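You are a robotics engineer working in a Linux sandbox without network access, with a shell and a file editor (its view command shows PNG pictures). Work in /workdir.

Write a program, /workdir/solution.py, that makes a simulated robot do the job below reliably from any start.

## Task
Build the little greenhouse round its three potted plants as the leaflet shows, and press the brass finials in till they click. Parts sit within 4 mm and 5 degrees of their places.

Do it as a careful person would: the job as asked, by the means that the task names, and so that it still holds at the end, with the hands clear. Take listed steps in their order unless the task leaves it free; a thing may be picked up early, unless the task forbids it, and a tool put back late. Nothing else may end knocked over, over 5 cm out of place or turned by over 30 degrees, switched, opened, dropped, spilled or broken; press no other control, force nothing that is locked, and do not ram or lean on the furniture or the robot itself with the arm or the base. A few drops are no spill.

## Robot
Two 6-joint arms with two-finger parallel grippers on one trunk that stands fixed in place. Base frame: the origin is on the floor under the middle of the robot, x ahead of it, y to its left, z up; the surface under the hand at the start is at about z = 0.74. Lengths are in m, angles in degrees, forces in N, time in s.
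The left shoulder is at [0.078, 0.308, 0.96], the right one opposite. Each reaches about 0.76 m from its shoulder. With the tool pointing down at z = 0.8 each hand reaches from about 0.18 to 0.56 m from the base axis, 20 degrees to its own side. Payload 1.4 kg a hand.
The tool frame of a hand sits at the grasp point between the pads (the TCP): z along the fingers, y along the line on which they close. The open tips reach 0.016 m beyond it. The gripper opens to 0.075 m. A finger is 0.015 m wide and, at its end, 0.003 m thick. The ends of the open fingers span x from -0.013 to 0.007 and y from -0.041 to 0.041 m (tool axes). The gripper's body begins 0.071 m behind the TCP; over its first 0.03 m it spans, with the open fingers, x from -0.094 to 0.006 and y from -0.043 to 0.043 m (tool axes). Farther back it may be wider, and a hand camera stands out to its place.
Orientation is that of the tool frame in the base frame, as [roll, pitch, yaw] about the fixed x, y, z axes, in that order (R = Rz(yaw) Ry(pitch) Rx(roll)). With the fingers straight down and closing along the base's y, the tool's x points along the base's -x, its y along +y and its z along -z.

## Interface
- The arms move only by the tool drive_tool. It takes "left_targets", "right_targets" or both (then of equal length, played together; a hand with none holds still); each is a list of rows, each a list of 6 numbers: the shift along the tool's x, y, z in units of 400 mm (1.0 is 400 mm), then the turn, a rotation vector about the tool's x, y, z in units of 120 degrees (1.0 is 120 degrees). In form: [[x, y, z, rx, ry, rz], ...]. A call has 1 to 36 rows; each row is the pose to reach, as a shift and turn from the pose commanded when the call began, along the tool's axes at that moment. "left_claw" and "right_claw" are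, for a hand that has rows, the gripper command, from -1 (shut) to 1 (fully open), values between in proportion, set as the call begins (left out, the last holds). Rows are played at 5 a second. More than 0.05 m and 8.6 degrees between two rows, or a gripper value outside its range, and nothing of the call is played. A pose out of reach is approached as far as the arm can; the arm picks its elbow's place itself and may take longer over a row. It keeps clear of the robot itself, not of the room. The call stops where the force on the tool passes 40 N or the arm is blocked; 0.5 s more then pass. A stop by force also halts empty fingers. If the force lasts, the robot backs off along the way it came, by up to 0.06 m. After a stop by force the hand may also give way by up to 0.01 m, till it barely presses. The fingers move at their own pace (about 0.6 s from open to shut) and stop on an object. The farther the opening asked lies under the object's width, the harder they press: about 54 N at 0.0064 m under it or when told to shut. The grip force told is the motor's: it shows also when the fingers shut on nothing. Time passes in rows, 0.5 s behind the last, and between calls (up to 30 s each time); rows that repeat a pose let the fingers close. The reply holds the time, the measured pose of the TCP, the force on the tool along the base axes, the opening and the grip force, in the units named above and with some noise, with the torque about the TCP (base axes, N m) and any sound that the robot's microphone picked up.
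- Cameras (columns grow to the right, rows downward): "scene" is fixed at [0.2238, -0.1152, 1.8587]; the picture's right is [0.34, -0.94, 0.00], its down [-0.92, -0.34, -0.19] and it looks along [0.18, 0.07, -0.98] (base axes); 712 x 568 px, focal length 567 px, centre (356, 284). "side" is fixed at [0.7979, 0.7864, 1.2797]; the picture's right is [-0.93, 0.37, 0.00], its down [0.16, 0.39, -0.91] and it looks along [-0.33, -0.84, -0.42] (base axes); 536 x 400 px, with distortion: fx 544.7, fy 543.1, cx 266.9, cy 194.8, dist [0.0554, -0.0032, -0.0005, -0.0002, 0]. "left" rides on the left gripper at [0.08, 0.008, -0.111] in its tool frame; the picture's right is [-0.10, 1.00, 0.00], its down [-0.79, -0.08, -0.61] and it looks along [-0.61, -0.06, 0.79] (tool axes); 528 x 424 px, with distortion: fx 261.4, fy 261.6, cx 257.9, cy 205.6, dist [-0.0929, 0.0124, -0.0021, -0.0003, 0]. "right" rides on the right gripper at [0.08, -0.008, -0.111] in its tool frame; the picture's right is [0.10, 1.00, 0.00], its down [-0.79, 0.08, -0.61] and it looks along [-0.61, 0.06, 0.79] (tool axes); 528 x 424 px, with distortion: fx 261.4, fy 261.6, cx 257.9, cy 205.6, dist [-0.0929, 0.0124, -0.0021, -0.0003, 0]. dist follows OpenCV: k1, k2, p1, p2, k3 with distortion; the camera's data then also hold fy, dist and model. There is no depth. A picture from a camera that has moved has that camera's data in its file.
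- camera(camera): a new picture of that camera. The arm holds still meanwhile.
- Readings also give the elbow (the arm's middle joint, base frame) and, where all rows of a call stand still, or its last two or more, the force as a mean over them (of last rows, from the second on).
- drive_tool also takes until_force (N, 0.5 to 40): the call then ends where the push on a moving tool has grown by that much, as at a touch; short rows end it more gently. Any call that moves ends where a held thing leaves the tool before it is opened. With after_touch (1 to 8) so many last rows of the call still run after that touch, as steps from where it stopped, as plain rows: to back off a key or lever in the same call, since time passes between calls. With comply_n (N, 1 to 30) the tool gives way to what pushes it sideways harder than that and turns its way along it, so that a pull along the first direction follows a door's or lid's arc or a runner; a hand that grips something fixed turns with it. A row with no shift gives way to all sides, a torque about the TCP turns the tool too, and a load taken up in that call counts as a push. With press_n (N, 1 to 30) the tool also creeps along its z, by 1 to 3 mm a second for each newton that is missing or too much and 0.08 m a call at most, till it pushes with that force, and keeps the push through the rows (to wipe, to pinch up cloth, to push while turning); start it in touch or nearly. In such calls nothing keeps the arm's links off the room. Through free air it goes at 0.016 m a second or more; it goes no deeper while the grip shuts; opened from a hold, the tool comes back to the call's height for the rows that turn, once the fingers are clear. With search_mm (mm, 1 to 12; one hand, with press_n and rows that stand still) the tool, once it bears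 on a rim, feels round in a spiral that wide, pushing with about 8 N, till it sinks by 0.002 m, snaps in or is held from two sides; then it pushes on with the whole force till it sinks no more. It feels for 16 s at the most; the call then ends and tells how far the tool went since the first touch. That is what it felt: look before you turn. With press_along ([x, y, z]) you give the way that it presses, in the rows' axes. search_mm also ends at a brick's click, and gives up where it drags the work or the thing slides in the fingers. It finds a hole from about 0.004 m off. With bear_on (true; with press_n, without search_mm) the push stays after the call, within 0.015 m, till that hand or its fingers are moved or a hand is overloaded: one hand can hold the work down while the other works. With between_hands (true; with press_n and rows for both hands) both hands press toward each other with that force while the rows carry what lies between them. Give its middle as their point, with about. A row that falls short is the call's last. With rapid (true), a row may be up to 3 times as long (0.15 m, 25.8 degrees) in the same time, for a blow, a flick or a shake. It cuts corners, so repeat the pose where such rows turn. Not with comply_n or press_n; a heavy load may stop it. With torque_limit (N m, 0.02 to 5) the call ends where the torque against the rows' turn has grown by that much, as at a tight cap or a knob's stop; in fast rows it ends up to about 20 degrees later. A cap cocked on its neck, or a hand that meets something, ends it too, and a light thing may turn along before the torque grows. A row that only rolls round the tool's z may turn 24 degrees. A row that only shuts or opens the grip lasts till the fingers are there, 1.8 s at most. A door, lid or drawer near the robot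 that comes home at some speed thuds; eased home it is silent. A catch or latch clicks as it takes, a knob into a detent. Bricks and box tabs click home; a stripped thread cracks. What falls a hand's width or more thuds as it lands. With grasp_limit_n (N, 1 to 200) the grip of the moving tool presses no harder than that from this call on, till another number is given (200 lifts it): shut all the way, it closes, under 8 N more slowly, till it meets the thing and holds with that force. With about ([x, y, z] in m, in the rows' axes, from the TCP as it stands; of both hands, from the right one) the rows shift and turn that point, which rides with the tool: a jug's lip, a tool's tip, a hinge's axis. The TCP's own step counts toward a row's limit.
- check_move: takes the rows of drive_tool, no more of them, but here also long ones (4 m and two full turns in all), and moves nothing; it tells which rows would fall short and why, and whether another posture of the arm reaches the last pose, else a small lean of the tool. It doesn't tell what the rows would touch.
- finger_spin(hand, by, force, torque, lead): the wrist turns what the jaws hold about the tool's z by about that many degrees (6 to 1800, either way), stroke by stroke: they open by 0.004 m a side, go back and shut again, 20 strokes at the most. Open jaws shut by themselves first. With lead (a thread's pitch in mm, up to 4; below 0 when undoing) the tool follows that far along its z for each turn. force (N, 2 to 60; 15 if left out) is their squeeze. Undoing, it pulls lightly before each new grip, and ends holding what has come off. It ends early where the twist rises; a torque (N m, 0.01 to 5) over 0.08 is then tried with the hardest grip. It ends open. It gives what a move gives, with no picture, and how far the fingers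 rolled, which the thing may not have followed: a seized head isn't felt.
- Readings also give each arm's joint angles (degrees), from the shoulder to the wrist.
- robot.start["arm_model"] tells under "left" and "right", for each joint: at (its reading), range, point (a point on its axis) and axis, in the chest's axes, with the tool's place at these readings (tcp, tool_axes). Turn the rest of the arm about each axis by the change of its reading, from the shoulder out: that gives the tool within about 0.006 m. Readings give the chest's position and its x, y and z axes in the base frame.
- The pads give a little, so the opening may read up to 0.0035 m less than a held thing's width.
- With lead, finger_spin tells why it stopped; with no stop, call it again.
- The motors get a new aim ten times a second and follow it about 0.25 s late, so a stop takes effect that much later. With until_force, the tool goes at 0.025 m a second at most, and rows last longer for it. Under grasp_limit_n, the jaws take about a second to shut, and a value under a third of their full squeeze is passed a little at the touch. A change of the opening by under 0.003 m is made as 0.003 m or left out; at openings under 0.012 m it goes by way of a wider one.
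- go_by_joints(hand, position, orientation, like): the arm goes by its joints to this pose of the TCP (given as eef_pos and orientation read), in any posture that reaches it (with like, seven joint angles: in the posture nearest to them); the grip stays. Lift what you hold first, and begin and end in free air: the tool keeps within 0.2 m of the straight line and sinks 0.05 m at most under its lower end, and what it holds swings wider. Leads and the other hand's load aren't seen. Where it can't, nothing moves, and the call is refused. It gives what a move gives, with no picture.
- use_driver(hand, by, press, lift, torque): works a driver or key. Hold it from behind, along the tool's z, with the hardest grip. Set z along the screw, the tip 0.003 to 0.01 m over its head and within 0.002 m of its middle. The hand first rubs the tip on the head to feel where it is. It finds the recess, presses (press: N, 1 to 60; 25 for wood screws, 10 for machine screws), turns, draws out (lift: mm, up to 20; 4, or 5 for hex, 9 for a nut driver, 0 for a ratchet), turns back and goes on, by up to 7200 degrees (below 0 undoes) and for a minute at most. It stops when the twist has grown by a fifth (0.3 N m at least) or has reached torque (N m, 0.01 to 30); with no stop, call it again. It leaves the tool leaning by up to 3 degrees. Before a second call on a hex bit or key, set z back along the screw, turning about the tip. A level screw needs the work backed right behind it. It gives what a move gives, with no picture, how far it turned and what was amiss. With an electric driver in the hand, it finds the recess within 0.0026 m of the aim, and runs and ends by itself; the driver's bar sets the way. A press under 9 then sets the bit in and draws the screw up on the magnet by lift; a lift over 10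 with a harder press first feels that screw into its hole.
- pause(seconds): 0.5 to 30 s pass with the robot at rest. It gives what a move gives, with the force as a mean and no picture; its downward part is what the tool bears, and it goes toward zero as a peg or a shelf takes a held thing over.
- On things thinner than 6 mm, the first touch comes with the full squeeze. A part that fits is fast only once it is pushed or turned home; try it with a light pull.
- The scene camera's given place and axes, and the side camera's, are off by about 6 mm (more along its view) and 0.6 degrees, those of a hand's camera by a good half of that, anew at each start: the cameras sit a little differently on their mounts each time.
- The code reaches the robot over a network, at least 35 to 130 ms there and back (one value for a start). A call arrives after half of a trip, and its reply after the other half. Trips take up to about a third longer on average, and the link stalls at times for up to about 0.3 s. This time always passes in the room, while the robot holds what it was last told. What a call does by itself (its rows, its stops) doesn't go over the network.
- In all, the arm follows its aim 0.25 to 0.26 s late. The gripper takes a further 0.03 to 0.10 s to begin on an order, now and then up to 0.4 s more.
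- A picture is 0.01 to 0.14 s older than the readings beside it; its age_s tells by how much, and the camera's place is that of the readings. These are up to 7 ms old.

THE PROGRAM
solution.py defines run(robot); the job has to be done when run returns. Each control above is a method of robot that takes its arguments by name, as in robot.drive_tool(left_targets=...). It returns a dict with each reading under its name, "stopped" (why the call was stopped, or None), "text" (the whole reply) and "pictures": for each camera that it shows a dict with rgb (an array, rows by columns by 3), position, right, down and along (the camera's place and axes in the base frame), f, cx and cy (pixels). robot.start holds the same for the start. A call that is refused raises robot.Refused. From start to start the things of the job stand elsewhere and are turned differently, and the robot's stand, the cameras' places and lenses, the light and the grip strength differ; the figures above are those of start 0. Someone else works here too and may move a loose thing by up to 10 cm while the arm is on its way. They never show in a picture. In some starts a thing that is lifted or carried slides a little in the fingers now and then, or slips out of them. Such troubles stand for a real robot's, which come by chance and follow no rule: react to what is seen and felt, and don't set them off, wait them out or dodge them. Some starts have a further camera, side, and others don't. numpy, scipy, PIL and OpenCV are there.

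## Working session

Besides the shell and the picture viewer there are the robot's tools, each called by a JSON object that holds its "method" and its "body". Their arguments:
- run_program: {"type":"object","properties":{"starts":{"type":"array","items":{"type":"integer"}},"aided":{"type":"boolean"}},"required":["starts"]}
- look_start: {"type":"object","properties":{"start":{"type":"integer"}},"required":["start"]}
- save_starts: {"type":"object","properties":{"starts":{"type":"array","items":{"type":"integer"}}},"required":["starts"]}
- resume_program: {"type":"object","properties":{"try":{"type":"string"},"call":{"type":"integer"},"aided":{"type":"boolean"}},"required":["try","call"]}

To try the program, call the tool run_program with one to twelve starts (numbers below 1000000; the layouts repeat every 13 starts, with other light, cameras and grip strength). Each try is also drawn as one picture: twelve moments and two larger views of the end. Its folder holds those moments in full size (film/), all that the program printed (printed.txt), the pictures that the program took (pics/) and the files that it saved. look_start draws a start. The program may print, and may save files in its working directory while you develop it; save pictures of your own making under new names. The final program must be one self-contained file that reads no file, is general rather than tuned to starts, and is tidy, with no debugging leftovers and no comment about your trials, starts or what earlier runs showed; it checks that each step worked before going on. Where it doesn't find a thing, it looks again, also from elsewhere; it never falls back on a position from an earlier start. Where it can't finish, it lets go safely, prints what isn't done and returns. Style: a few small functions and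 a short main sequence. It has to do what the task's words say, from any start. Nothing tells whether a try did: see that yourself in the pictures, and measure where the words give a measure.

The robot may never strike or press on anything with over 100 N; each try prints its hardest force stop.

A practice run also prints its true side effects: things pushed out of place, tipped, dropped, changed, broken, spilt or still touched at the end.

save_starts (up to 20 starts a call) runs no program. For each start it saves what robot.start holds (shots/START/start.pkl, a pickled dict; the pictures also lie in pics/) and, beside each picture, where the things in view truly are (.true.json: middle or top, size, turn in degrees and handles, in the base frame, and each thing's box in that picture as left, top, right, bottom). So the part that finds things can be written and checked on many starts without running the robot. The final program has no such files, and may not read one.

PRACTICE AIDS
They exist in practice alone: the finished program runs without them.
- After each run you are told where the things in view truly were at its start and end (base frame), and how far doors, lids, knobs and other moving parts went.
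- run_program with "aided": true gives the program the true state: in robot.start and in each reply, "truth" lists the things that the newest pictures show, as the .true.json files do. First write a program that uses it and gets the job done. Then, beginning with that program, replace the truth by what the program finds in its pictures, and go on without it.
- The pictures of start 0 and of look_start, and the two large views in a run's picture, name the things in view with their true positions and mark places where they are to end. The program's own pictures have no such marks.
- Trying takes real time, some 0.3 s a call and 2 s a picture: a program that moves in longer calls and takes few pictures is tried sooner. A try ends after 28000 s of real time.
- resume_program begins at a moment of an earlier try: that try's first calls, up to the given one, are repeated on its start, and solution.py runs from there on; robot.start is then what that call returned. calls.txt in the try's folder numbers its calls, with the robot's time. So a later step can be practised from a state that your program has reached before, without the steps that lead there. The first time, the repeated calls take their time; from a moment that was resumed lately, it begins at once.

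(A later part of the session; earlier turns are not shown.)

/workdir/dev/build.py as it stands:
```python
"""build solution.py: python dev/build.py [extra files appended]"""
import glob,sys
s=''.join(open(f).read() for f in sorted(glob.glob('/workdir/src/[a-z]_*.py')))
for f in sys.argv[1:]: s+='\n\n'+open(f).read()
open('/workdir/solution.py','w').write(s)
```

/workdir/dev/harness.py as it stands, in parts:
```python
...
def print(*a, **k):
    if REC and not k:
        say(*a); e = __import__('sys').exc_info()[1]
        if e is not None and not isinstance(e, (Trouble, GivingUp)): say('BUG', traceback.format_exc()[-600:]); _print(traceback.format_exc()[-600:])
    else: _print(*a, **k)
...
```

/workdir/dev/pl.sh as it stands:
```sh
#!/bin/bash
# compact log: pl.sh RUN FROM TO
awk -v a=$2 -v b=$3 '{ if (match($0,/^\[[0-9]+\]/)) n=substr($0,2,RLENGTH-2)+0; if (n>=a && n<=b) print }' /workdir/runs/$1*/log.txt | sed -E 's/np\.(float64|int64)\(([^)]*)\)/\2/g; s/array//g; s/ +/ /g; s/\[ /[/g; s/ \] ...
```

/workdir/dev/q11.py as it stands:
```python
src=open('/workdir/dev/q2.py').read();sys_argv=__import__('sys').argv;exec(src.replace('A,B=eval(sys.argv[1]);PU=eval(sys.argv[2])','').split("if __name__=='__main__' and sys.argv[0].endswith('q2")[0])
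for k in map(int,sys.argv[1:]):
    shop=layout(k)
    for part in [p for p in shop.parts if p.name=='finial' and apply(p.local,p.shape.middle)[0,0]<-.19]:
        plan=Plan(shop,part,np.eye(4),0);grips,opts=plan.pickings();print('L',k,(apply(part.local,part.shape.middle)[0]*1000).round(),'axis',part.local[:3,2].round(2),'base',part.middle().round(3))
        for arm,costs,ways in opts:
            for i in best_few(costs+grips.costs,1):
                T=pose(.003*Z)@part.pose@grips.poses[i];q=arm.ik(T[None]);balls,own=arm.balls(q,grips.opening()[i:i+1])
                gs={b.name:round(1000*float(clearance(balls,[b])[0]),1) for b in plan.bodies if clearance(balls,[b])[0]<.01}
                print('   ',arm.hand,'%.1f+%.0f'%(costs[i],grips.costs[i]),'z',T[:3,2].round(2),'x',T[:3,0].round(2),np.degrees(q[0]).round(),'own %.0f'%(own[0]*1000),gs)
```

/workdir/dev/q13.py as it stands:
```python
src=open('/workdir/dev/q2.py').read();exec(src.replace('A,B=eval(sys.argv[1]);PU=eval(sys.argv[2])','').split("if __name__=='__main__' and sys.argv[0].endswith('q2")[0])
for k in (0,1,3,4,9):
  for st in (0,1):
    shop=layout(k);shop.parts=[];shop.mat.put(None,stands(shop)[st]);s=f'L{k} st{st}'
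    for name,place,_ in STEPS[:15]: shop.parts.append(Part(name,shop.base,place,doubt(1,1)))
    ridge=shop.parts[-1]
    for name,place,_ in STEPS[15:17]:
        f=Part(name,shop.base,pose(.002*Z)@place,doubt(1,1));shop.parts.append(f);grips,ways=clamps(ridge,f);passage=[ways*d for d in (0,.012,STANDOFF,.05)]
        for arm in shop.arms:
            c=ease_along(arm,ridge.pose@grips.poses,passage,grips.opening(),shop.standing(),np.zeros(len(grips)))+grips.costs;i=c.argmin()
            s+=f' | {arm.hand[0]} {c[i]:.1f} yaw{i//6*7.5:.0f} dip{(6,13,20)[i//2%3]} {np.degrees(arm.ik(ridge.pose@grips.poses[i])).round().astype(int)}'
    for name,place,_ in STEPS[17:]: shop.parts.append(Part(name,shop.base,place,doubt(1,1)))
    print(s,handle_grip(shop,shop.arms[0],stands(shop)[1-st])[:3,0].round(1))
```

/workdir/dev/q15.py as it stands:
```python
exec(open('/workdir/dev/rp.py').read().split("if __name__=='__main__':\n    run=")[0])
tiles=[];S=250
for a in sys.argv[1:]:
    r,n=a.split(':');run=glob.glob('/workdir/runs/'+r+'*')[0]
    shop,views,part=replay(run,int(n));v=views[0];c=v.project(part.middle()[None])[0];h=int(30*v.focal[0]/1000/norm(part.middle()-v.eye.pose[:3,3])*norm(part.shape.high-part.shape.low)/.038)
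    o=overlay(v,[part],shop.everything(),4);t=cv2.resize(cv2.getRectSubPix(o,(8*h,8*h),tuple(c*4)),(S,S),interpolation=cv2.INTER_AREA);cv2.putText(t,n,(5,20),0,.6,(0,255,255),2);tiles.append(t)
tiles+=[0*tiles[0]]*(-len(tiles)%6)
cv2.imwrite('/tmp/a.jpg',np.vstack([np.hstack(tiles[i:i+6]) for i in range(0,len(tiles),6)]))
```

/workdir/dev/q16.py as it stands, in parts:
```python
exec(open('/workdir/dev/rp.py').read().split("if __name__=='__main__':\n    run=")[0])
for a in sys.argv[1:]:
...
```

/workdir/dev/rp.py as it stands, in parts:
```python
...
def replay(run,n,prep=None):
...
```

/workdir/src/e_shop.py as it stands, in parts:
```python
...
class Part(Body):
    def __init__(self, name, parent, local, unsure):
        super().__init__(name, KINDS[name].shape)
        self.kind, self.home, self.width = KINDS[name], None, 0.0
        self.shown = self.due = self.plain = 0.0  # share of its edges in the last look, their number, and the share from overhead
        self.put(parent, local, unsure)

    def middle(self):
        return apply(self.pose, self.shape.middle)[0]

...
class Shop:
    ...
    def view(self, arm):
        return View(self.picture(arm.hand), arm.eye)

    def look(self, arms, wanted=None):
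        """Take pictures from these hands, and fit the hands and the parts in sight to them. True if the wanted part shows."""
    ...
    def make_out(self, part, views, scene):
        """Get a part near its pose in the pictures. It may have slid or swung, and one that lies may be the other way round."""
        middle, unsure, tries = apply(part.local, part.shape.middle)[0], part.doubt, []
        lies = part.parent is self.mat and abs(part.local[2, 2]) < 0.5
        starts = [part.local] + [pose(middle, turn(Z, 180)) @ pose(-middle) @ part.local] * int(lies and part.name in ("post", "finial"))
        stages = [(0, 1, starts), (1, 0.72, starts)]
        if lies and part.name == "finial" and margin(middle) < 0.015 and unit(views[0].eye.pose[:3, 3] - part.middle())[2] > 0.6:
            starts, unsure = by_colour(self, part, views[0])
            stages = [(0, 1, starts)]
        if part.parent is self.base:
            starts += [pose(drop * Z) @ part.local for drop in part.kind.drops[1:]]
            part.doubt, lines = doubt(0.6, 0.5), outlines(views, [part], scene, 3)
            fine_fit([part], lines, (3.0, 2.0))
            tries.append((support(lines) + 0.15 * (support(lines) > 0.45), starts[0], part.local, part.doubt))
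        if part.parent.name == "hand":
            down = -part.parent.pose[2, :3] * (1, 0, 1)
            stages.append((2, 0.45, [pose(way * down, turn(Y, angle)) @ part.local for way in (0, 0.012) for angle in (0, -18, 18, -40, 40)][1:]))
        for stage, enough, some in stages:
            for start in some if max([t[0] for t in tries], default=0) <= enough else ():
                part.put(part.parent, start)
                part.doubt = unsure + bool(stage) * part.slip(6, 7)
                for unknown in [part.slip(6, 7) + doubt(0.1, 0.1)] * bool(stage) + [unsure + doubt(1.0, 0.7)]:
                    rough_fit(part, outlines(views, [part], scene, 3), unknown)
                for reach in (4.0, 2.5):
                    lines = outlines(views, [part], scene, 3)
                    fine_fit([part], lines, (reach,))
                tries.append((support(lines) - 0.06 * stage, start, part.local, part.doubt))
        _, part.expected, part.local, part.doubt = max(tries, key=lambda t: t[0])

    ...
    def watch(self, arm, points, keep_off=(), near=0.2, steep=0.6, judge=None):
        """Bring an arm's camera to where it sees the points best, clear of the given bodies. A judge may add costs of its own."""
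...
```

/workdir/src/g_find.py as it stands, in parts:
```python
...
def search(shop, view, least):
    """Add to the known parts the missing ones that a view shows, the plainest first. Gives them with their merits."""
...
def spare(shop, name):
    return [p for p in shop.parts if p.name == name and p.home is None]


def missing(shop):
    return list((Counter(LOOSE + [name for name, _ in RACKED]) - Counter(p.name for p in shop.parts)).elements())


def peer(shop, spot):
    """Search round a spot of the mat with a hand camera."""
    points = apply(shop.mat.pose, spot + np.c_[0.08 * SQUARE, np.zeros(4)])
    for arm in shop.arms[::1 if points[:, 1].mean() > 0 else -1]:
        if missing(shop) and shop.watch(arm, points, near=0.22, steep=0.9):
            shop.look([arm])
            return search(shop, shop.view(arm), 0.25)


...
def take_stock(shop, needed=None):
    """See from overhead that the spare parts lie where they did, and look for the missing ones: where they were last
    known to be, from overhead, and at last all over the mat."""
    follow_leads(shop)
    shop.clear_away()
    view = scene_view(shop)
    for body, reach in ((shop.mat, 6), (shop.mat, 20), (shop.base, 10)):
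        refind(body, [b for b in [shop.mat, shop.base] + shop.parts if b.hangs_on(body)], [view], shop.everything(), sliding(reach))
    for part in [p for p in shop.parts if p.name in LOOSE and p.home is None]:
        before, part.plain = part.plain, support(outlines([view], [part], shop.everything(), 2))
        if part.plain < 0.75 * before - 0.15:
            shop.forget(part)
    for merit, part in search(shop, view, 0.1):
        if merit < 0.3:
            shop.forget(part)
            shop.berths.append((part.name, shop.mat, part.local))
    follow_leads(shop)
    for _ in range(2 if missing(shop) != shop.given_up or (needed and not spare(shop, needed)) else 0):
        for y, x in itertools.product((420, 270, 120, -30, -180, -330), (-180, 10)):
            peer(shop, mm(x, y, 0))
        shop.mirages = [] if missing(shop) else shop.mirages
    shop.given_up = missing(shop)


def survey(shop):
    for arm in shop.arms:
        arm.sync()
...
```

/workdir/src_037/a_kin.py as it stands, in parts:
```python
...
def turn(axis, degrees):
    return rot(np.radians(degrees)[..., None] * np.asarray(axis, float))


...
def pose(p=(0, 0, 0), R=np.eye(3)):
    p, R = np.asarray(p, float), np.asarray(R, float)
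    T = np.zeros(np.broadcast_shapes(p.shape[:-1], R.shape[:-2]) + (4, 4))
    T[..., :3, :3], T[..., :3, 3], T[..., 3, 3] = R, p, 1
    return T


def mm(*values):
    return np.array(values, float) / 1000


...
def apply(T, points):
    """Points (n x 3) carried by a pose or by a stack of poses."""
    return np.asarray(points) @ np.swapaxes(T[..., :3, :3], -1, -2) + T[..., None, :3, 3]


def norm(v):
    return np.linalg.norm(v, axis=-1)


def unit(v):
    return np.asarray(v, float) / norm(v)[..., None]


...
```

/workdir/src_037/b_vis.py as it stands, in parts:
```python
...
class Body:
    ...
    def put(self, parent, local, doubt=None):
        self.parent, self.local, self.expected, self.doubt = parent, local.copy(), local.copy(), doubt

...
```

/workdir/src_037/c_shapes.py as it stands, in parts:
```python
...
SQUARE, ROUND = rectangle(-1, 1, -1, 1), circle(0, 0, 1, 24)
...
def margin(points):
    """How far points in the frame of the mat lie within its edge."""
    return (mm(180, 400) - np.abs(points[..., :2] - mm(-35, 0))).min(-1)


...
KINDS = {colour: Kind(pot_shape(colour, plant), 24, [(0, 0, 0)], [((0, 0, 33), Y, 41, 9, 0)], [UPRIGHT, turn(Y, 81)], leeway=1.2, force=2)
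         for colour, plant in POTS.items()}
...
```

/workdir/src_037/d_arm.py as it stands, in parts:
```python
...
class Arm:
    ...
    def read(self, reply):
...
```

```bash
cd /workdir && python dev/build.py dev/harness.py && sed -i 's/yaw{i\/\/6\*7.5:.0f} dip{(6,13,20)\[i\/\/2%3\]}/yaw{i\/\/8*7.5:.0f} dip{(4,8,12,17)[i\/\/2%4]}/; s/ {np.degrees(arm.ik(ridge.pose@grips.poses\[i\])).round().astype(int)}//' dev/q13.py && python dev/q13.py; python dev/q11.py 2 7 8 10 12 2>&1 | tail -12; ls runs | tail -6; ls runs/037*25* | head
```

```text
L0 st0 | l inf yaw0 dip4 | r 1.3 yaw45 dip12 | l 0.7 yaw300 dip12 | r 2.7 yaw0 dip8 [-0.  1. -0.]
L0 st1 | l inf yaw0 dip4 | r 2.3 yaw30 dip12 | l 0.7 yaw300 dip12 | r 2.7 yaw352 dip8 [-0.  1. -0.]
L1 st0 | l 3.8 yaw0 dip8 | r 0.7 yaw60 dip12 | l 0.7 yaw300 dip12 | r 3.6 yaw0 dip8 [-0.  1. -0.]
L1 st1 | l 4.5 yaw0 dip8 | r 0.8 yaw60 dip12 | l 0.7 yaw300 dip12 | r 5.5 yaw352 dip8 [-0.  1. -0.]
L3 st0 | l 2.8 yaw0 dip8 | r 0.7 yaw60 dip12 | l 0.8 yaw308 dip12 | r 3.0 yaw0 dip8 [-0.  1. -0.]
L3 st1 | l 4.8 yaw0 dip8 | r 0.8 yaw52 dip12 | l 0.7 yaw300 dip12 | r 2.9 yaw0 dip8 [-0.  1. -0.]
L4 st0 | l 5.3 yaw8 dip8 | r 0.8 yaw52 dip12 | l 0.7 yaw300 dip12 | r 3.3 yaw0 dip8 [-0.  1. -0.]
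L4 st1 | l 14.1 yaw8 dip4 | r 0.8 yaw52 dip12 | l 0.7 yaw300 dip12 | r 3.3 yaw0 dip8 [-0.  1. -0.]
L9 st0 | l 3.5 yaw0 dip8 | r 0.7 yaw60 dip12 | l 0.8 yaw300 dip12 | r 4.3 yaw0 dip12 [-0. -1. -0.]
L9 st1 | l 4.1 yaw0 dip8 | r 0.7 yaw60 dip12 | l 0.7 yaw300 dip12 | r 8.7 yaw0 dip4 [-0. -1. -0.]
    right 1.0+0 z [ 0.1  0.2 -1. ] x [-0.2 -0.9 -0.3] [ 67.  65. -36.  46.   3. -10.] own 36 {'mat': 9.2, 'room': 4.0}
L 7 [-229.  198.   -3.] axis [-0.1  1.  -0. ] base [0.3 0.1 0.7]
    left 2.1+0 z [ 0.  -0.4 -0.9] x [-0.1  0.9 -0.4] [-27.  24.  41.  13. -19.  56.] own 36 {'mat': -1.5, 'room': 3.6}
    right 3.0+0 z [-0.   0.3 -1. ] x [ 0.1 -1.  -0.3] [ 58.  62. -31.  46.   9. -36.] own 36 {'mat': -1.2, 'room': 4.0}
L 8 [-235.  214.   -3.] axis [-0.9  0.5 -0. ] base [0.3 0.1 0.7]
    left 4.7+0 z [ 0.  0. -1.] x [-0.9  0.5 -0. ] [-34.  28.  36.  26.   0.  -7.] own 4 {'mat': 4.1, 'room': 4.9, 'gable': -0.9}
    right 0.8+0 z [-0.1  0.1 -1. ] x [ 0.9 -0.5 -0.1] [ 67.  63. -33.  59.   7. -86.] own 10 {'mat': 8.9, 'room': 4.4}
L 10 [-256.  382.   -3.] axis [0.2 1.  0. ] base [0.3 0.4 0.7]
    left 0.6+0 z [ 0.  0. -1.] x [-0.2 -1.  -0. ] [ 33.  27.  38.  26.   0. -48.] own 36 {'room': 4.9}
    right 6.0+4 z [ 0.2  0.9 -0.3] x [-0.  -0.3 -1. ] [ 68.  88. -49. -24.  12.  -3.] own 36 {'room': 1.7, 'red': 7.5}
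L 12 [-224.  194.   -3.] axis [ 0.2  1.  -0. ] base [0.3 0.2 0.7]
    left 0.6+4 z [ 0. -0. -1.] x [ 0.2  1.  -0. ] [-35.  29.  33.  28.  -0.  68.] own 36 {'mat': 1.8, 'room': 5.4}
036_start51
036_start7
037_start16
037_start20
037_start25
037_start35
calls.txt
film
film.png
log.pkl
log.txt
look0015.jpg
look0015.pkl
look0018.jpg
look0018.pkl
look0021.jpg
```

```bash
cd /workdir && ls runs/037_start25/film runs/037_start25 | grep -v look | head -40; python - <<'EOF'
from PIL import Image
im=Image.open('/workdir/runs/037_start25/film.png');print(im.size)
EOF
```

```text
runs/037_start25:
calls.txt
film
film.png
log.pkl
log.txt
pics
printed.txt
search0008.pkl
search0039.pkl
search0043.pkl
search0166.pkl
search0169.pkl
search0173.pkl
search0177.pkl
search0181.pkl
search0185.pkl
search0189.pkl
search0193.pkl
search0197.pkl
search0201.pkl
search0205.pkl
search0209.pkl
search0213.pkl
search0218.pkl
search0222.pkl
search0226.pkl
search0230.pkl
search0234.pkl
search0238.pkl
search0242.pkl
search0246.pkl
search0250.pkl
search0254.pkl
search0258.pkl
search0262.pkl
search0266.pkl
search0270.pkl
search0275.pkl
search0279.pkl
(1280, 1000)
```

View /workdir/runs/037_start25/film.png

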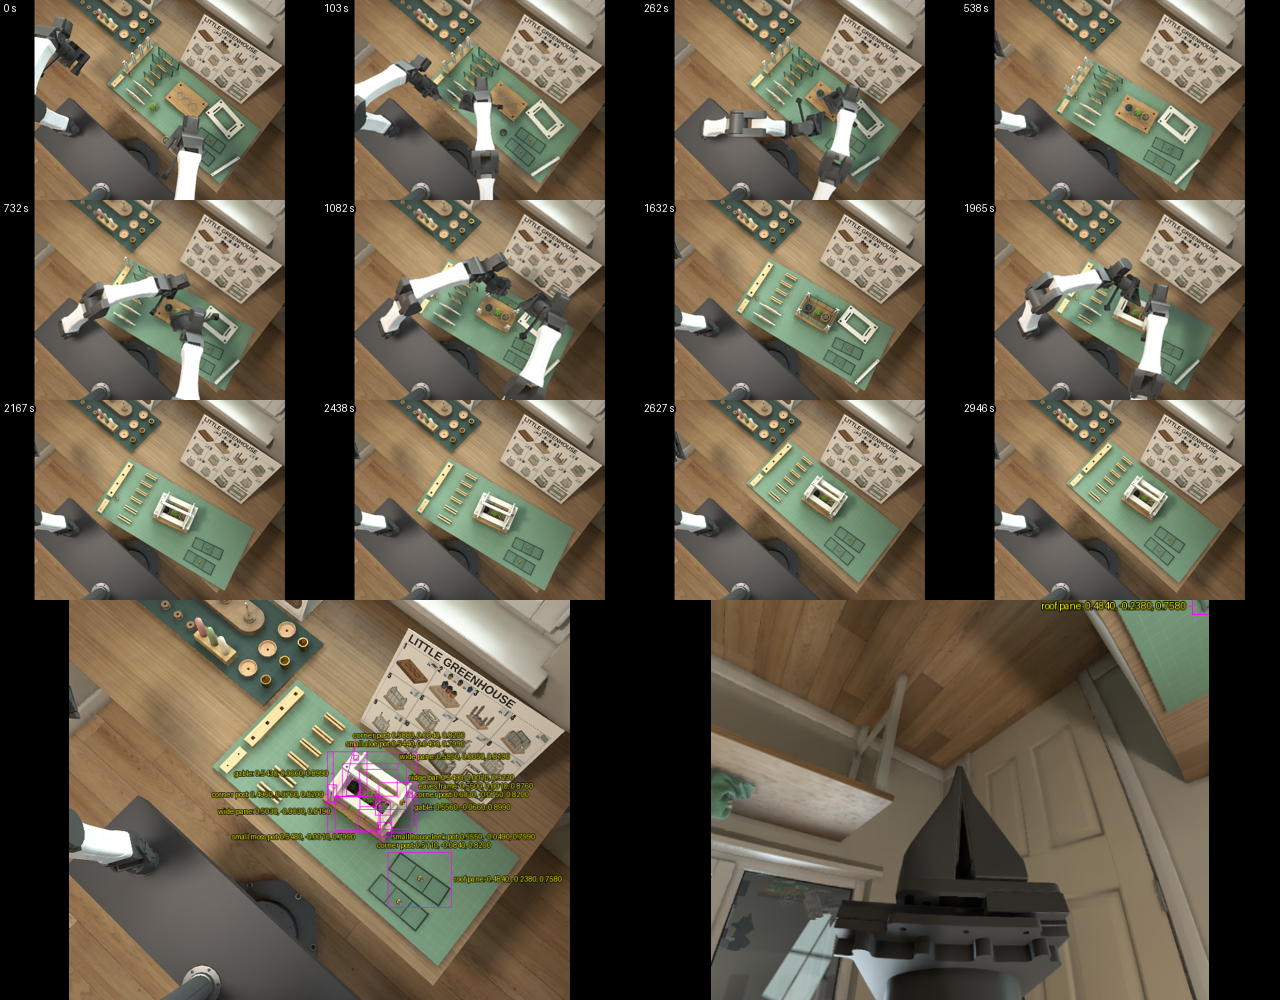

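```bash
cd /workdir && python dev/q15.py 037_start16:945 037_start16:1055 037_start16:1066 037_start25:1497 2>&1 | tail -12; grep -n "finial" runs/037_start20/log.txt | head -12 | cut -c1-200
```

```text
945 finial 0.71 [(np.float64(0.71), 27)] [  -0.    -0.1   33.8 -179.8   -0.     0.6] 0.7s
1055 finial 0.78 [(np.float64(0.79), 21)] [ 0.  -0.7  1.   2.2  0.  -0. ] 0.4s
1066 finial 0.88 [(np.float64(0.86), 21)] [-0.1  0.4 -1.5  1.4 -0.1  0. ] 0.4s
1497 finial 0.73 [(np.float64(0.72), 19)] [ 0.1 -1.3  5.7  0.9  0.1  0. ] 0.4s
1:[8]   search scene camera ['eaves', 'ridge', 'roof', 'roof', 'red', 'blue', 'yellow', 'finial', 'finial'] [('eaves', 0.59, [92.0, -311.0, 0.0]), ('ridge', 0.83, [-113.0, -361.0, 0.0]), ('roof', 0.75
81:[163] take ('finial', 'left', 'at', ([-230.7,  209.9,   -3. ]), 'tilt', 30.0, 'w', 4.0, ([-10.8,   0. ,  -6.2]))
82:[166]   look l [ 2.7 -1.6  4.5 -0.7 -0.7  0.1] finial 0.51 [  0.    0.2  32.9 179.2  -0.   -0. ] sd [0.4 0.9 0.7 2.1 0.7 0.7]
85:[169] take ('finial', 'left', 'at', ([-223.9,  177.7,   -3.1]), 'tilt', 22.0, 'w', 12.0, ([-11.1,   0. ,  23.6]))
86:[172]   look l [0.2 1.6 0.  0.2 0.1 0.4] finial 0.39 [-0.1 -0.2  1.3  0.  -0.1 -0. ] sd [0.4 0.9 0.9 2.5 0.7 0.7]
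87:[173]   look l [-0. -0.  0.  0. -0.  0.] finial 0.27 [ 0.1 -1.6  2.  -4.   0.1  0. ] sd [0.3 1.5 1.5 3.8 0.7 0.7]
88:[173] A setback: the finial is not where it was seen.
89:[173] peer (['finial'], ([-227.6,  197.6]))
91:[177]   search eye ['finial'] []
92:[180]   search scene camera ['finial'] [('finial', 0.3, [-230.0, 209.0, -3.0])]
93:[180] peer (['finial'], ([-227.5,  192.4]))
95:[184]   search eye ['finial'] []
```

View /tmp/a.jpg

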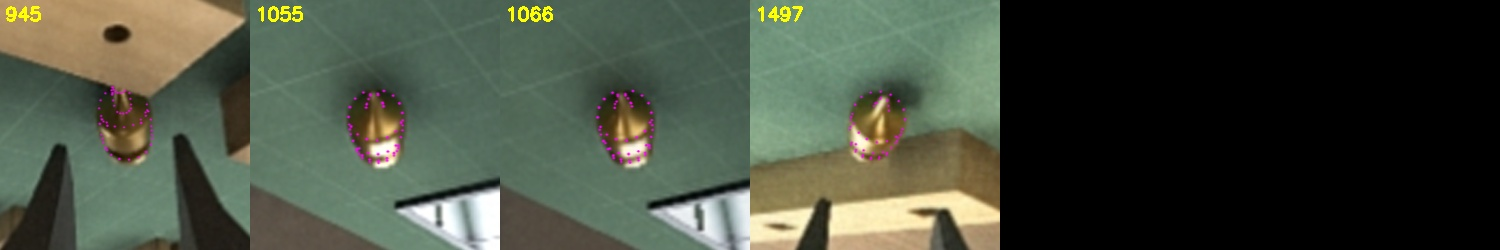

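```bash
cd /workdir && sh dev/pl.sh 037_start16 935 1085 | cut -c1-170 | grep -v "^\[[0-9]*\]   settle" | head -70
```

```text
[938] refind base [-1.4 -1.9 0 0 0 -0.3]
[938] stock ro 0.97 ro 0.97 fi 0.48 fi 0.63
[938] pick cost 3.9
[938] take ('finial', 'left', 'at', ([-104.9, 318.6, 6.2]), 'tilt', 30.0, 'w', 12.0, ([-10.4, 0 , 25.]))
[941] look l [0.6 -0.2 0.9] finial 0.61 [0.1 0.3 2.1 0.4 0.1 0]
[943] look l [0.5 -0.3 0] finial 0.52 [0 0 0.4 0.3 0 0]
[945] look l [0.3 -1. 0.1] finial 0.63 [0.2 0 4.5 0.5 0.1 0]
[947] look l [0.2 0.2 -0.1] finial 0.58 [0 -0.1 -0.6 0 0 0]
[948] REPLY drive_tool stopped in row 3 (left hand): the force on the tool passed its limit at 40 N (the readings are from after the stop); the commanded pose is now the 
[949] A setback: the finial is out of reach.
[953] stock ro 0.97 ro 0.97 fi 0.43 fi 0.70
[953] pick cost 5.5
[953] take ('finial', 'left', 'at', ([-108.9, 323.5, 6.]), 'tilt', 15.0, 'w', 12.0, ([-11.6, 0 , 22.1]))
[956] look l [3.1 -2.7 1.9] finial 0.79 [0 0 -2.7 -0.3 0 0]
[958] look l [0.7 -0.7 0.4] finial 0.84 [0 0 -0.2 0.2 0 0]
[960] look l [0.4 -0.7 0.3] finial 0.77 [0 -0.1 -0.5 -0.2 0 0]
[975] settle False 14 [1. 0.7 -0.5] [0.1 -0.3 0.2] n 1.5 bend 140
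[976] grip 200 op 11.6 [4.5 2.7 0.9 0.7 -1.2 0.1] q [32. 13. 64. 7. -14. -107.]
[977] set_in_place ('left', 'opening', 11.6, 'tilt', 75.0, 'drop', 0.002)
[981] blur [0.96, 1.18, 1.83] 0.4s
[985] look l [0 0.1 -0.5] r [-0.5 1.2 4.] finial 0.63 [-1.2 0.2 0.7 0.4 0.6 0]
[987] settle True 2 [0.5 0 2.4] [-1.1 -0.6 0.1] n 1.0 bend 106
[989] look l [-0.5 0 -0.7] r [0 0.2 0.1] finial 0.72 [-0.1 0 0 0.2 0.3 0]
[997] settle True 8 [-0.1 0.2 -1.1] [-0.5 0.4 0.3] n 0.5 bend 107
[998] dip 13.2 [0.4 0.1 -9.3] F [-2.7 1.1 1.8]
[999] dip 5.8 [0 -0.3 -0.4] F [-2.2 1.5 1.2]
[1000] dip 8.4 [0.3 0.1 -4.9] F [-3. 2. 1.9]
[1000] sink True 0 [[-0.7, 0.2, 1.6]] F [-3. 2. 1.9]
[1000] sink True 0 [[-0.7, 0.2, 0.6]] F [-3. 2. 1.9]
[1003] look l [0 0.1 0.4] r [-0.1 0.3 0.2] finial 0.62 [0.8 -0.1 0.1 0.1 -0.5 0]
[1007] look l [0.2 0.2 -0.3] r [0 0.1 0.2] finial 0.75 [0.3 0 1.3 0.1 -0.3 0]
[1007] clinch (([1.4, -76.1, 174.2]),)
[1010] look r [-3.6 0.6 -4.2] ridge 0.54 [1.8 0.1 0 0 0 0.1]
[1012] look r [-0.6 0.1 -0.7] ridge 0.60 [-0.1 0 0.1 0 0 -0.1]
[1014] look r [-0.3 0.2 -0.3] ridge 0.41 [0 0 0.1 -0.1 0 -0.1]
[1016] look r [-0.5 0.1 -1.] ridge 0.43 [0 0 0.1 0 0 0]
[1017] settle True 0 [-0.5 1. 1.8] [0 -0.3 0.3] n 1.0 bend 126
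[1018] REPLY drive_tool None snap
[1018] grip 30 op 44.5 [0.7 0.8 -0.5 -0.1 0.2 0.1] q [21. 21. 49. -53. 40 -101.]
[1020] DONE finial [1.5 0 1.3 -0.1 -0.2 -45.]
[1020] === 16 finial t=1645 real=1337
[1027] stock ro 0.97 ro 0.98 fi 0.32
[1027] pick cost 7.9
[1027] take ('finial', 'left', 'at', ([-4.1, 161. , 6.3]), 'tilt', 7.0, 'w', 12.0, ([-11.9, 0 , 20.6]))
[1030] look l [-0.8 -1.3 0.1] finial 0.82 [0.3 1.1 5.3 -0.8 0 0]
[1032] look l [0.2 -0.4 0] finial 0.85 [0 -0.1 -0.3 -0.5 0 0]
[1034] look l [-0.2 -0.3 0] finial 0.87 [0 0.2 0.4 0.8 0 0]
[1035] settle True 0 [0.1 0.8 0.1] [0 0.3 -0.1] n 0.7 bend 88
[1036] grip 200 op 11.6 [-0.6 0.6 -0.3 0.2 0.1 -0.2] q [-17. 40 12. 36. 7. -68.]
[1037] set_down ('left', ([321. , -94.7, 754.9]))
[1040] look l [0.5 2. -2.] finial 0.87 [-0.3 0.2 -0.1 -0.1 -0.2 0]
[1042] sink True 1 [[2.0, -1.0, -0.7]] F [-1.6 0.5 4.8]
[1050] stock ro 0.97 ro 0.97 fi 0.66
[1050] pick cost 3.5
[1050] take ('finial', 'left', 'at', ([-169.7, -95.3, 5.9]), 'tilt', 45.0, 'w', 12.0, ([-8.5, 0 , 27.5]))
[1055] look l [-0.2 1.2 -1.5] finial 0.29 [0 0 9.4 5.3 0 0]
[1056] look l [0 0 0] finial 0.41 [0 0 34.2 -179.7 0 0]
[1061] search scene camera ['finial'] [('finial', 0.56, [-167.0, -93.0, 6.0])]
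[1061] stock ro 0.97 ro 0.98 fi 0.78
[1061] pick cost 3.4
[1061] take ('finial', 'left', 'at', ([-167. , -93.1, 5.9]), 'tilt', 45.0, 'w', 12.0, ([-8.5, 0 , 27.5]))
[1066] look l [2. 2.7 -1.3] finial 0.31 [0 1.7 5.5 5.6 0 0]
[1067] look l [0 0 0] finial 0.31 [0 0 0 0 0 0]
[1067] A setback: the finial is not where it was seen.
[1067] peer (['finial'], ([-158.6, -72.3]))
[1070] look r [-7.8 0.9 0.1] 
[1071] search eye ['finial'] []
[1078] search scene camera ['finial'] [('finial', 0.12, [-158.0, -74.0, 6.0])]
[1078] peer (['finial'], ([-165.2, -89.3]))
[1081] look r [-0.5 2.5 -1.8] 
```

```bash
cd /workdir && cat dev/rp.py; grep -n "finial" runs/037_start*/log.txt | grep "look l.* r \[\|look r.* l \[" | cut -c1-40 | head -50 | awk -F'[:/]' '{printf "%s %s; ", $2, $5}' | sed 's/   look.\{0,10\};/;/g' | cut -c1-1500
```

```text
"""replay looks: rp.py RUNDIR N..."""
exec(open('/workdir/dev/off.py').read()); exec(open('/workdir/dev/harness.py').read())
def replay(run,n,prep=None):
    blob,hands,w,pics=pickle.load(open(f'{run}/look{n:04d}.pkl','rb'))
    shop=Shop(Fake(1));restore(shop,blob);views=[]
    def view(arm):
        p=dict(pics[hands.index(arm.hand)]);p['rgb']=cv2.imdecode(p['rgb'],1);v=View(p,arm.eye);v.raw=p['rgb'];views.append(v);return v
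    shop.view=view;part=shop.parts[w] if w is not None else None
    if prep: prep(shop,part)
    P=part.local if part else None;t=time.time()
    shop.look([shop.arms[HANDS.index(h)] for h in hands],part);t=time.time()-t
    if part: print(n,part.name,f'{part.shown:.2f}',[(round(support(L),2),int(sum(o.worth.sum() for o in L))) for L in [outlines([v],[part],shop.everything(),2.4) for v in views]],twist_of(inv(P)@part.local)*U,f'{t:.1f}s')
    return shop,views,part
if __name__=='__main__':
    run=glob.glob('/workdir/runs/'+sys.argv[1]+'*')[0];ims=[]
    for n in map(int,sys.argv[2:]):
        shop,views,part=replay(run,n)
        ims.append(np.hstack([overlay(v,[shop.mat,shop.base]+shop.parts,shop.everything())[:600] for v in views]))
    w=max(i.shape[1] for i in ims);cv2.imwrite('/tmp/a.jpg',np.vstack([np.pad(i,((0,0),(0,w-i.shape[1]),(0,0))) for i in ims[:2]]))
037_start16 [985]   loo; 037_start16 [989]   loo; 037_start16 [1003]   lo; 037_start16 [1007]   lo; 037_start16 [1129]   lo; 037_start16 [1138]   lo; 037_start16 [1149]   lo; 037_start16 [1162]   lo; 037_start16 [1171]   lo; 037_start16 [1180]   lo; 037_start16 [1190]   lo; 037_start16 [1194]   lo; 037_start16 [1198]   lo; 037_start16 [1202]   lo; 037_start20 [1175]   lo; 037_start20 [1180]   lo; 037_start20 [1192]   lo; 037_start20 [1196]   lo; 037_start20 [1251]   lo; 037_start20 [1257]   lo; 037_start20 [1259]   lo; 037_start20 [1266]   lo; 037_start20 [1273]   lo; 037_start20 [1280]   lo; 037_start20 [1284]   lo; 037_start25 [1541]   lo; 037_start25 [1546]   lo; 037_start25 [1555]   lo; 037_start25 [1560]   lo; 037_start25 [1565]   lo; 037_start25 [1568]   lo; 037_start25 [1580]   lo; 037_start25 [1585]   lo; 037_start25 [1589]   lo; 037_start25 [1595]   lo; 037_start25 [1600]   lo; 037_start25 [1610]   lo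; 037_start25 [1619]   lo; 037_start25 [1627]   lo; 037_start25 [1631]   lo; 037_start35 [913]   loo; 037_start35 [927]   loo; 037_start35 [931]   loo; 037_start35 [935]   loo; 037_start35 [997]   loo; 037_start35 [1004]   lo; 037_start35 [1018]   lo; 037_start35 [1022]   lo; 
```

```bash
cd /workdir && python - <<'EOF'
def sub(path, old, new, count=1):
    s = open(path).read()
    assert s.count(old) >= 1, (path, old)
    open(path, "w").write(s.replace(old, new, count))
e="src/e_shop.py"
sub(e, '''        lies = part.parent is self.mat and abs(part.local[2, 2]) < 0.5
        starts = [part.local] + [pose(middle, turn(Z, 180)) @ pose(-middle) @ part.local] * int(lies and part.name in ("post", "finial"))
''', '''        lies, sight = part.parent is self.mat and abs(part.local[2, 2]) < 0.5, unit(views[0].eye.pose[:3, 3] - part.middle())
        starts = [part.local]
        if lies and part.name in ("post", "finial") and abs(sight @ part.pose[:3, 2]) < 0.7:
            starts.append(pose(middle, turn(Z, 180)) @ pose(-middle) @ part.local)
''')
sub(e, "margin(middle) < 0.015 and unit(views[0].eye.pose[:3, 3] - part.middle())[2] > 0.6:", "margin(middle) < 0.015 and sight[2] > 0.6:")
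sub(e, '''        if part.parent.name == "hand":
''', '''        if part.parent.name == "hand" and part.name == "finial":
            knob = apply(part.local, mm(0, 0, 19))[0]
            stages.append((1, 0.72, [pose(knob, turn(Y, 180)) @ pose(-knob) @ part.local]))
        if part.parent.name == "hand":
''')
EOF
python dev/build.py dev/harness.py
cat > dev/q17.py <<'EOF'
exec(open('/workdir/dev/rp.py').read().split("if __name__=='__main__':\n    run=")[0])
import io,contextlib
def flip(shop,part):
    k=apply(part.local,mm(0,0,19))[0];part.put(part.parent,pose(k,turn(Y,180))@pose(-k)@part.local,part.doubt)
for a in sys.argv[1:]:
    r,n=a.split(':');run=glob.glob('/workdir/runs/'+r+'*')[0];out=[];ref=[]
    for prep in (lambda s,p:ref.append(p.local),flip):
        with contextlib.redirect_stdout(io.StringIO()): shop,views,part=replay(run,int(n),prep)
        out.append(f'{part.parent.name} {part.shown:.2f} dot {part.local[:3,2]@ref[0][:3,2]:+.2f} d {1000*norm(part.local[:3,3]-ref[0][:3,3]):.1f}')
    print(a,' | '.join(out))
EOF
python dev/q17.py 037_start16:{985,989,1003,1129,1138,1149,1171,1194} 037_start20:{1175,1180,1192,1251,1257,1266,1280} 037_start25:{1541,1546,1555,1565,1580,1595,1610} 037_start35:{913,927,931,997,1004,1018}
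```

```text
037_start16:985 hand 0.63 dot +1.00 d 1.4 | hand 0.64 dot +1.00 d 1.6
037_start16:989 hand 0.72 dot +1.00 d 0.1 | hand 0.70 dot +1.00 d 0.2
037_start16:1003 hand 0.62 dot +1.00 d 0.8 | hand 0.61 dot +1.00 d 0.8
037_start16:1129 hand 0.76 dot +1.00 d 1.7 | hand 0.76 dot +1.00 d 2.0
037_start16:1138 hand 0.63 dot +1.00 d 0.2 | hand 0.63 dot -1.00 d 35.5
037_start16:1149 hand 0.62 dot +1.00 d 2.1 | hand 0.62 dot -1.00 d 36.8
037_start16:1171 hand 0.58 dot +1.00 d 0.6 | hand 0.56 dot -1.00 d 35.9
037_start16:1194 hand 0.74 dot +1.00 d 0.1 | hand 0.75 dot +1.00 d 0.3
037_start20:1175 hand 0.74 dot +1.00 d 1.0 | hand 0.74 dot +1.00 d 1.1
037_start20:1180 hand 0.75 dot +1.00 d 0.3 | hand 0.74 dot +1.00 d 0.5
037_start20:1192 hand 0.65 dot +1.00 d 0.2 | hand 0.71 dot +1.00 d 0.4
037_start20:1251 hand 0.53 dot +1.00 d 1.9 | hand 0.55 dot -1.00 d 33.4
037_start20:1257 hand 0.55 dot -1.00 d 33.7 | hand 0.40 dot +1.00 d 3.4
037_start20:1266 hand 0.67 dot +1.00 d 4.9 | hand 0.69 dot +1.00 d 5.5
037_start20:1280 hand 0.66 dot +1.00 d 0.6 | hand 0.53 dot +1.00 d 1.1
037_start25:1541 hand 0.82 dot +1.00 d 2.8 | hand 0.82 dot +1.00 d 2.8
037_start25:1546 hand 0.87 dot +1.00 d 0.7 | hand 0.74 dot +0.99 d 3.4
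037_start25:1555 hand 0.87 dot +1.00 d 0.1 | hand 0.71 dot -1.00 d 36.1
037_start25:1565 hand 0.90 dot +1.00 d 0.1 | hand 0.76 dot -1.00 d 36.3
037_start25:1580 hand 0.79 dot +1.00 d 0.1 | hand 0.64 dot -1.00 d 36.3
037_start25:1595 hand 0.84 dot +1.00 d 0.1 | hand 0.50 dot -1.00 d 37.8
037_start25:1610 hand 0.62 dot +1.00 d 4.0 | hand 0.63 dot +1.00 d 4.2
037_start35:913 hand 0.71 dot +1.00 d 0.7 | hand 0.71 dot +1.00 d 0.7
037_start35:927 hand 0.64 dot +1.00 d 0.1 | hand 0.66 dot +1.00 d 1.1
037_start35:931 hand 0.64 dot +1.00 d 0.3 | hand 0.65 dot +1.00 d 0.6
037_start35:997 hand 0.83 dot +1.00 d 0.6 | hand 0.84 dot +1.00 d 0.6
037_start35:1004 hand 0.81 dot +1.00 d 0.2 | hand 0.82 dot +1.00 d 0.7
037_start35:1018 hand 0.78 dot +1.00 d 0.2 | hand 0.79 dot +1.00 d 0.4
```

```bash
cd /workdir && python - <<'EOF'
def sub(path, old, new, count=1):
    s = open(path).read()
    assert s.count(old) >= 1, (path, old)
    open(path, "w").write(s.replace(old, new, count))
e="src/e_shop.py"
sub(e, '''        if part.parent.name == "hand" and part.name == "finial":
            knob = apply(part.local, mm(0, 0, 19))[0]
            stages.append((1, 0.72, [pose(knob, turn(Y, 180)) @ pose(-knob) @ part.local]))
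''', '')
sub(e, "self.kind, self.home, self.width = KINDS[name], None, 0.0", "self.kind, self.home, self.width, self.inspected = KINDS[name], None, 0.0, False")
g="src/g_find.py"
sub(g, '''def peer(shop, spot):
    """Search round a spot of the mat with a hand camera."""
    points = apply(shop.mat.pose, spot + np.c_[0.08 * SQUARE, np.zeros(4)])
    for arm in shop.arms[::1 if points[:, 1].mean() > 0 else -1]:
        if missing(shop) and shop.watch(arm, points, near=0.22, steep=0.9):
            shop.look([arm])
            return search(shop, shop.view(arm), 0.25)
''', '''def hover(shop, spot, reach, near):
    """Bring a hand camera over a spot of the mat. Gives its arm."""
    points = apply(shop.mat.pose, spot + np.c_[reach * SQUARE, np.zeros(4)])
    arms = shop.arms[::1 if points[:, 1].mean() > 0 else -1]
    return next((arm for arm in arms if shop.watch(arm, points, near=near, steep=0.9)), None)


def peer(shop, spot):
    """Search round a spot of the mat with a hand camera."""
    if missing(shop) and (arm := hover(shop, spot, 0.08, 0.22)):
        shop.look([arm])
        search(shop, shop.view(arm), 0.25)


def inspect(shop, finial):
    """See from straight above which way a finial points. The views on the way to a grip often show it end-on."""
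    if arm := hover(shop, apply(finial.local, finial.shape.middle)[0], 0.03, 0.17):
        finial.inspected = shop.look([arm], finial)
''')
sub(g, '''    shop.given_up = missing(shop)
''', '''    shop.given_up = missing(shop)
    for finial in spare(shop, "finial") * (needed == "finial"):
        if not finial.inspected and finial.parent is shop.mat:
            inspect(shop, finial)
''')
EOF
sed -n 255,305p src/e_shop.py; grep -n "gather\|peer\|slide\|move_mat" dev/harness.py
```

```text
        T = arm.body.pose
        ways = np.array([unit(k * Z - (1 - k) * T[:3, 2] + 1e-6) for k in (0.5, 0.75, 0.25, 1, 0)])
        q = arm.ik(pose(ways[:, None] * STANDOFF * np.array([0.2, 0.45, 0.7, 1])[:, None]) @ T)
        gaps = self.gaps(arm, q, arm.opening, self.obstacles(arm))
        way = ways[(gaps.min(1) + 0.1 * gaps.mean(1) + 0.002 * np.minimum(arm.room(q).min(1) - 2, 0)).argmax()]
        arm.line(pose(STANDOFF * way) @ T, 0.007)

    def go(self, arm, goal, opening=None, alone=False):
        """Bring an arm to these joint angles, with the other one out of the way if need be."""
        other, width = self.other(arm), max(arm.opening, opening or 0)
        movable = not (alone or other.held)
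        if movable and self.gaps(arm, goal[None], width, other.bodies)[0] < 0.025:
            self.park(other)
        if self.gaps(arm, arm.q[None], width, self.obstacles(arm))[0] < 0.008:
            self.draw_off(arm)
        corners = self.route(arm, goal, width)
        if corners is None and movable:
            self.park(other)
            corners = self.route(arm, goal, width)
        if corners is None:
            self.draw_off(arm)
            corners = self.route(arm, goal, width)
        if corners is None or not arm.travel(corners, opening):
            arm.shunned.append(arm.frames(goal)[-1])
            raise Trouble(f"no clear way for the {arm.hand} arm")

    def resting(self, arm):
        return np.radians([55 * SIDE[arm.hand], 0, -5, 75, 0, 0])

    def park(self, arm):
        if norm(arm.q - self.resting(arm)) > 0.15:
            self.go(arm, self.resting(arm), alone=True)

    def clear_away(self):
        """Park both arms, the one with more room first."""
        for arm in sorted(self.arms, key=lambda a: -SIDE[a.hand] * a.body.pose[1, 3]):
            self.park(arm)

    def watch(self, arm, points, keep_off=(), near=0.2, steep=0.6, judge=None):
        """Bring an arm's camera to where it sees the points best, clear of the given bodies. A judge may add costs of its own."""
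        count, middle = 15000, points.mean(0)
        back = turn(Z, self.random.uniform(0, 360, count)) @ turn(Y, self.random.uniform(5, 80, count)) @ Z
        side = unit(np.cross(Z, back))
        aimed = np.stack([side, np.cross(-back, side), -back], -1) @ turn(Z, self.random.uniform(-180, 180, count)) @ turn(X, -19)
        q = np.vstack([arm.q, arm.ik(pose(middle + back * self.random.uniform(near, near + 0.18, (count, 1)), aimed) @ inv(arm.eye.local))])
        q = q[((arm.room(q) > 6) & (np.abs(q[:, 4]) < 1.1)) | (np.arange(len(q)) == 0)][:1000]
        balls, own = arm.balls(q, 0.0)
        clear = (own > 0.01) & (clearance(balls, self.standing() + list(keep_off), 0.04) > 0.03)
        if not clear.any():
            return False
        q = q[clear]
20:    if not s.split('] ', 1)[1].startswith(('  ', 'clinch', 'slide', 'move_', 'take', 'set_', 'hand_', 'DONE', '===', 'peer', 'REPLY drive_tool None snap')): _print(s[:150], flush=True)
75:    wrap('peer', lambda shop, spot: (missing(shop), spot[:2] * 1000) if missing(shop) else None)
77:    wrap('move_mat', lambda shop, goal: (based(shop.mat.pose, goal),)); wrap('slide', lambda shop, goal: ('mat at', based(shop.room.pose, shop.mat.pose)[[0, 1, 5]], 'handle left', (apply(goal, HANDLE) - apply(shop.mat.pose, HANDLE))[0] * 1000))
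```

```bash
cd /workdir && python - <<'EOF'
def sub(path, old, new, count=1):
    s = open(path).read()
    assert s.count(old) >= 1, (path, old)
    open(path, "w").write(s.replace(old, new, count))
g="src/g_find.py"
sub(g, "def hover(shop, spot, reach, near):", "def hover(shop, spot, reach, **wishes):")
sub(g, "shop.watch(arm, points, near=near, steep=0.9)), None)", "shop.watch(arm, points, **wishes)), None)")
sub(g, "hover(shop, spot, 0.08, 0.22)", "hover(shop, spot, 0.08, near=0.22, steep=0.9)")
sub(g, "[0], 0.03, 0.17)", "[0], 0.03, near=0.16, steep=1.5)")
EOF
cat dev/harness.py | sed -n 60,110p | cut -c1-260; python dev/build.py dev/harness.py; cat dev/cfg.json; rm -rf src_038; cp -r src src_038; df -h /workdir | tail -1; du -sh runs
```

```text
        if CFG.get('pics', 1):
            pickle.dump((blob, [a.hand for a in arms], self.parts.index(wanted) if wanted else None, [{**v.pic, 'rgb': cv2.imencode('.png', v.raw)[1]} for v in self.views]), open(f'look{REC.n:04d}.pkl', 'wb'))
            cv2.imwrite(f'look{REC.n:04d}.jpg', np.hstack([overlay(v, [self.mat, self.base] + self.parts, sc)[:600] for v in self.views]))
        return ok
    Shop.look, Shop.view = look, view
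    def wrap(name, note):
        f0 = globals()[name]
        def f(*a, **k):
            if note and note(*a): say(name, note(*a))
            return f0(*a, **k)
        globals()[name] = f
    tilt = lambda T: np.degrees(np.arccos(np.clip(-T[2, 2], -1, 1))).round()
    wrap('take', lambda shop, part, arm, grip, way: (part.name, arm.hand, 'at', part.local[:3, 3] * 1000, 'tilt', tilt(part.pose @ grip.poses[0]), 'w', grip.widths[0] * 1000, grip.poses[0, :3, 3] * 1000))
    wrap('set_in_place', lambda shop, arm, depth, goal, drop: (arm.hand, 'opening', round(arm.opening * 1000, 1), 'tilt', tilt(goal @ inv(arm.held.local)), 'drop', drop))
    wrap('hand_over', lambda shop, arm, plan, grip: arm.hand); wrap('set_down', lambda shop, arm, spot: (arm.hand, spot[:3, 3] * 1000))
    wrap('peer', lambda shop, spot: (missing(shop), spot[:2] * 1000) if missing(shop) else None)
    wrap('clinch', lambda shop, finial: (finial.local[:3, 3] * 1000,))
    wrap('move_mat', lambda shop, goal: (based(shop.mat.pose, goal),)); wrap('slide', lambda shop, goal: ('mat at', based(shop.room.pose, shop.mat.pose)[[0, 1, 5]], 'handle left', (apply(goal, HANDLE) - apply(shop.mat.pose, HANDLE))[0] * 1000))
    pick0 = pick
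    def pick1(shop, cost, *a): say('  pick cost %.1f' % cost); return pick0(shop, cost, *a)
    grip0 = Arm.grip
    def grip1(arm, opening, force=200):
        T = arm.body.pose; ok = grip0(arm, opening, force)
        if opening == 0: say('  grip', force, 'op %.1f' % (arm.opening * 1000), based(T, arm.body.pose), 'q', np.degrees(arm.q).round())
        return ok
    globals()['pick'] = pick1; Arm.grip = grip1
    line0 = Arm.line
    def line(arm, T, pace=0.01, free=True, torques=0.0):
        B = arm.body.pose; ok = line0(arm, T, pace, free, torques)
        if np.any(torques): say('  stroke', arm.hand[0], based(B, arm.body.pose), 'left', based(arm.body.pose, T)[:3], 'F', arm.force)
        return ok
    Arm.line = line
    refind0 = refind
    def refind1(body, *a):
        B = body.local; refind0(body, *a)
        if body.local is not B: say('  refind', body.name, based(B, body.local))
    globals()['refind'] = refind1
    search0, blur0, stock0 = search, Shop.blur, take_stock
    def search1(shop, view, least):
        blob = snapshot(shop); names = missing(shop); F = search0(shop, view, least)
        if names:
            say('  search', view.eye.name, names, [(p.name, round(float(m), 2), (p.local[:3, 3] * 1000).round().tolist()) for m, p in F])
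            pic = list(REC.last['pictures'].values())[0]; pickle.dump((blob, view.eye.name, {**pic, 'rgb': cv2.imencode('.png', pic['rgb'])[1]}), open(f'search{REC.n:04d}.pkl', 'wb'))
        return F
    def blur(shop, *a):
        t = time.process_time(); b = blur0(shop, *a); say('  blur', (np.sort(b)[[0, len(b) // 2, -1]] * 1000).round(2).tolist(), '%.1fs' % (time.process_time() - t)); return b
    def stock(shop, name=None):
        stock0(shop, name); say('  stock', ' '.join('%s %.2f' % (p.name[:2], p.plain) for p in shop.parts if p.home is None and p.name in LOOSE))
    globals().update(search=search1, take_stock=stock); Shop.blur = blur
    sink0, settle0 = sink, Arm.settle
    def sink1(arm, T, feet, *a, **k):
{}
/dev/vda        252G   12G   70G  14% /
9.7G	runs
```

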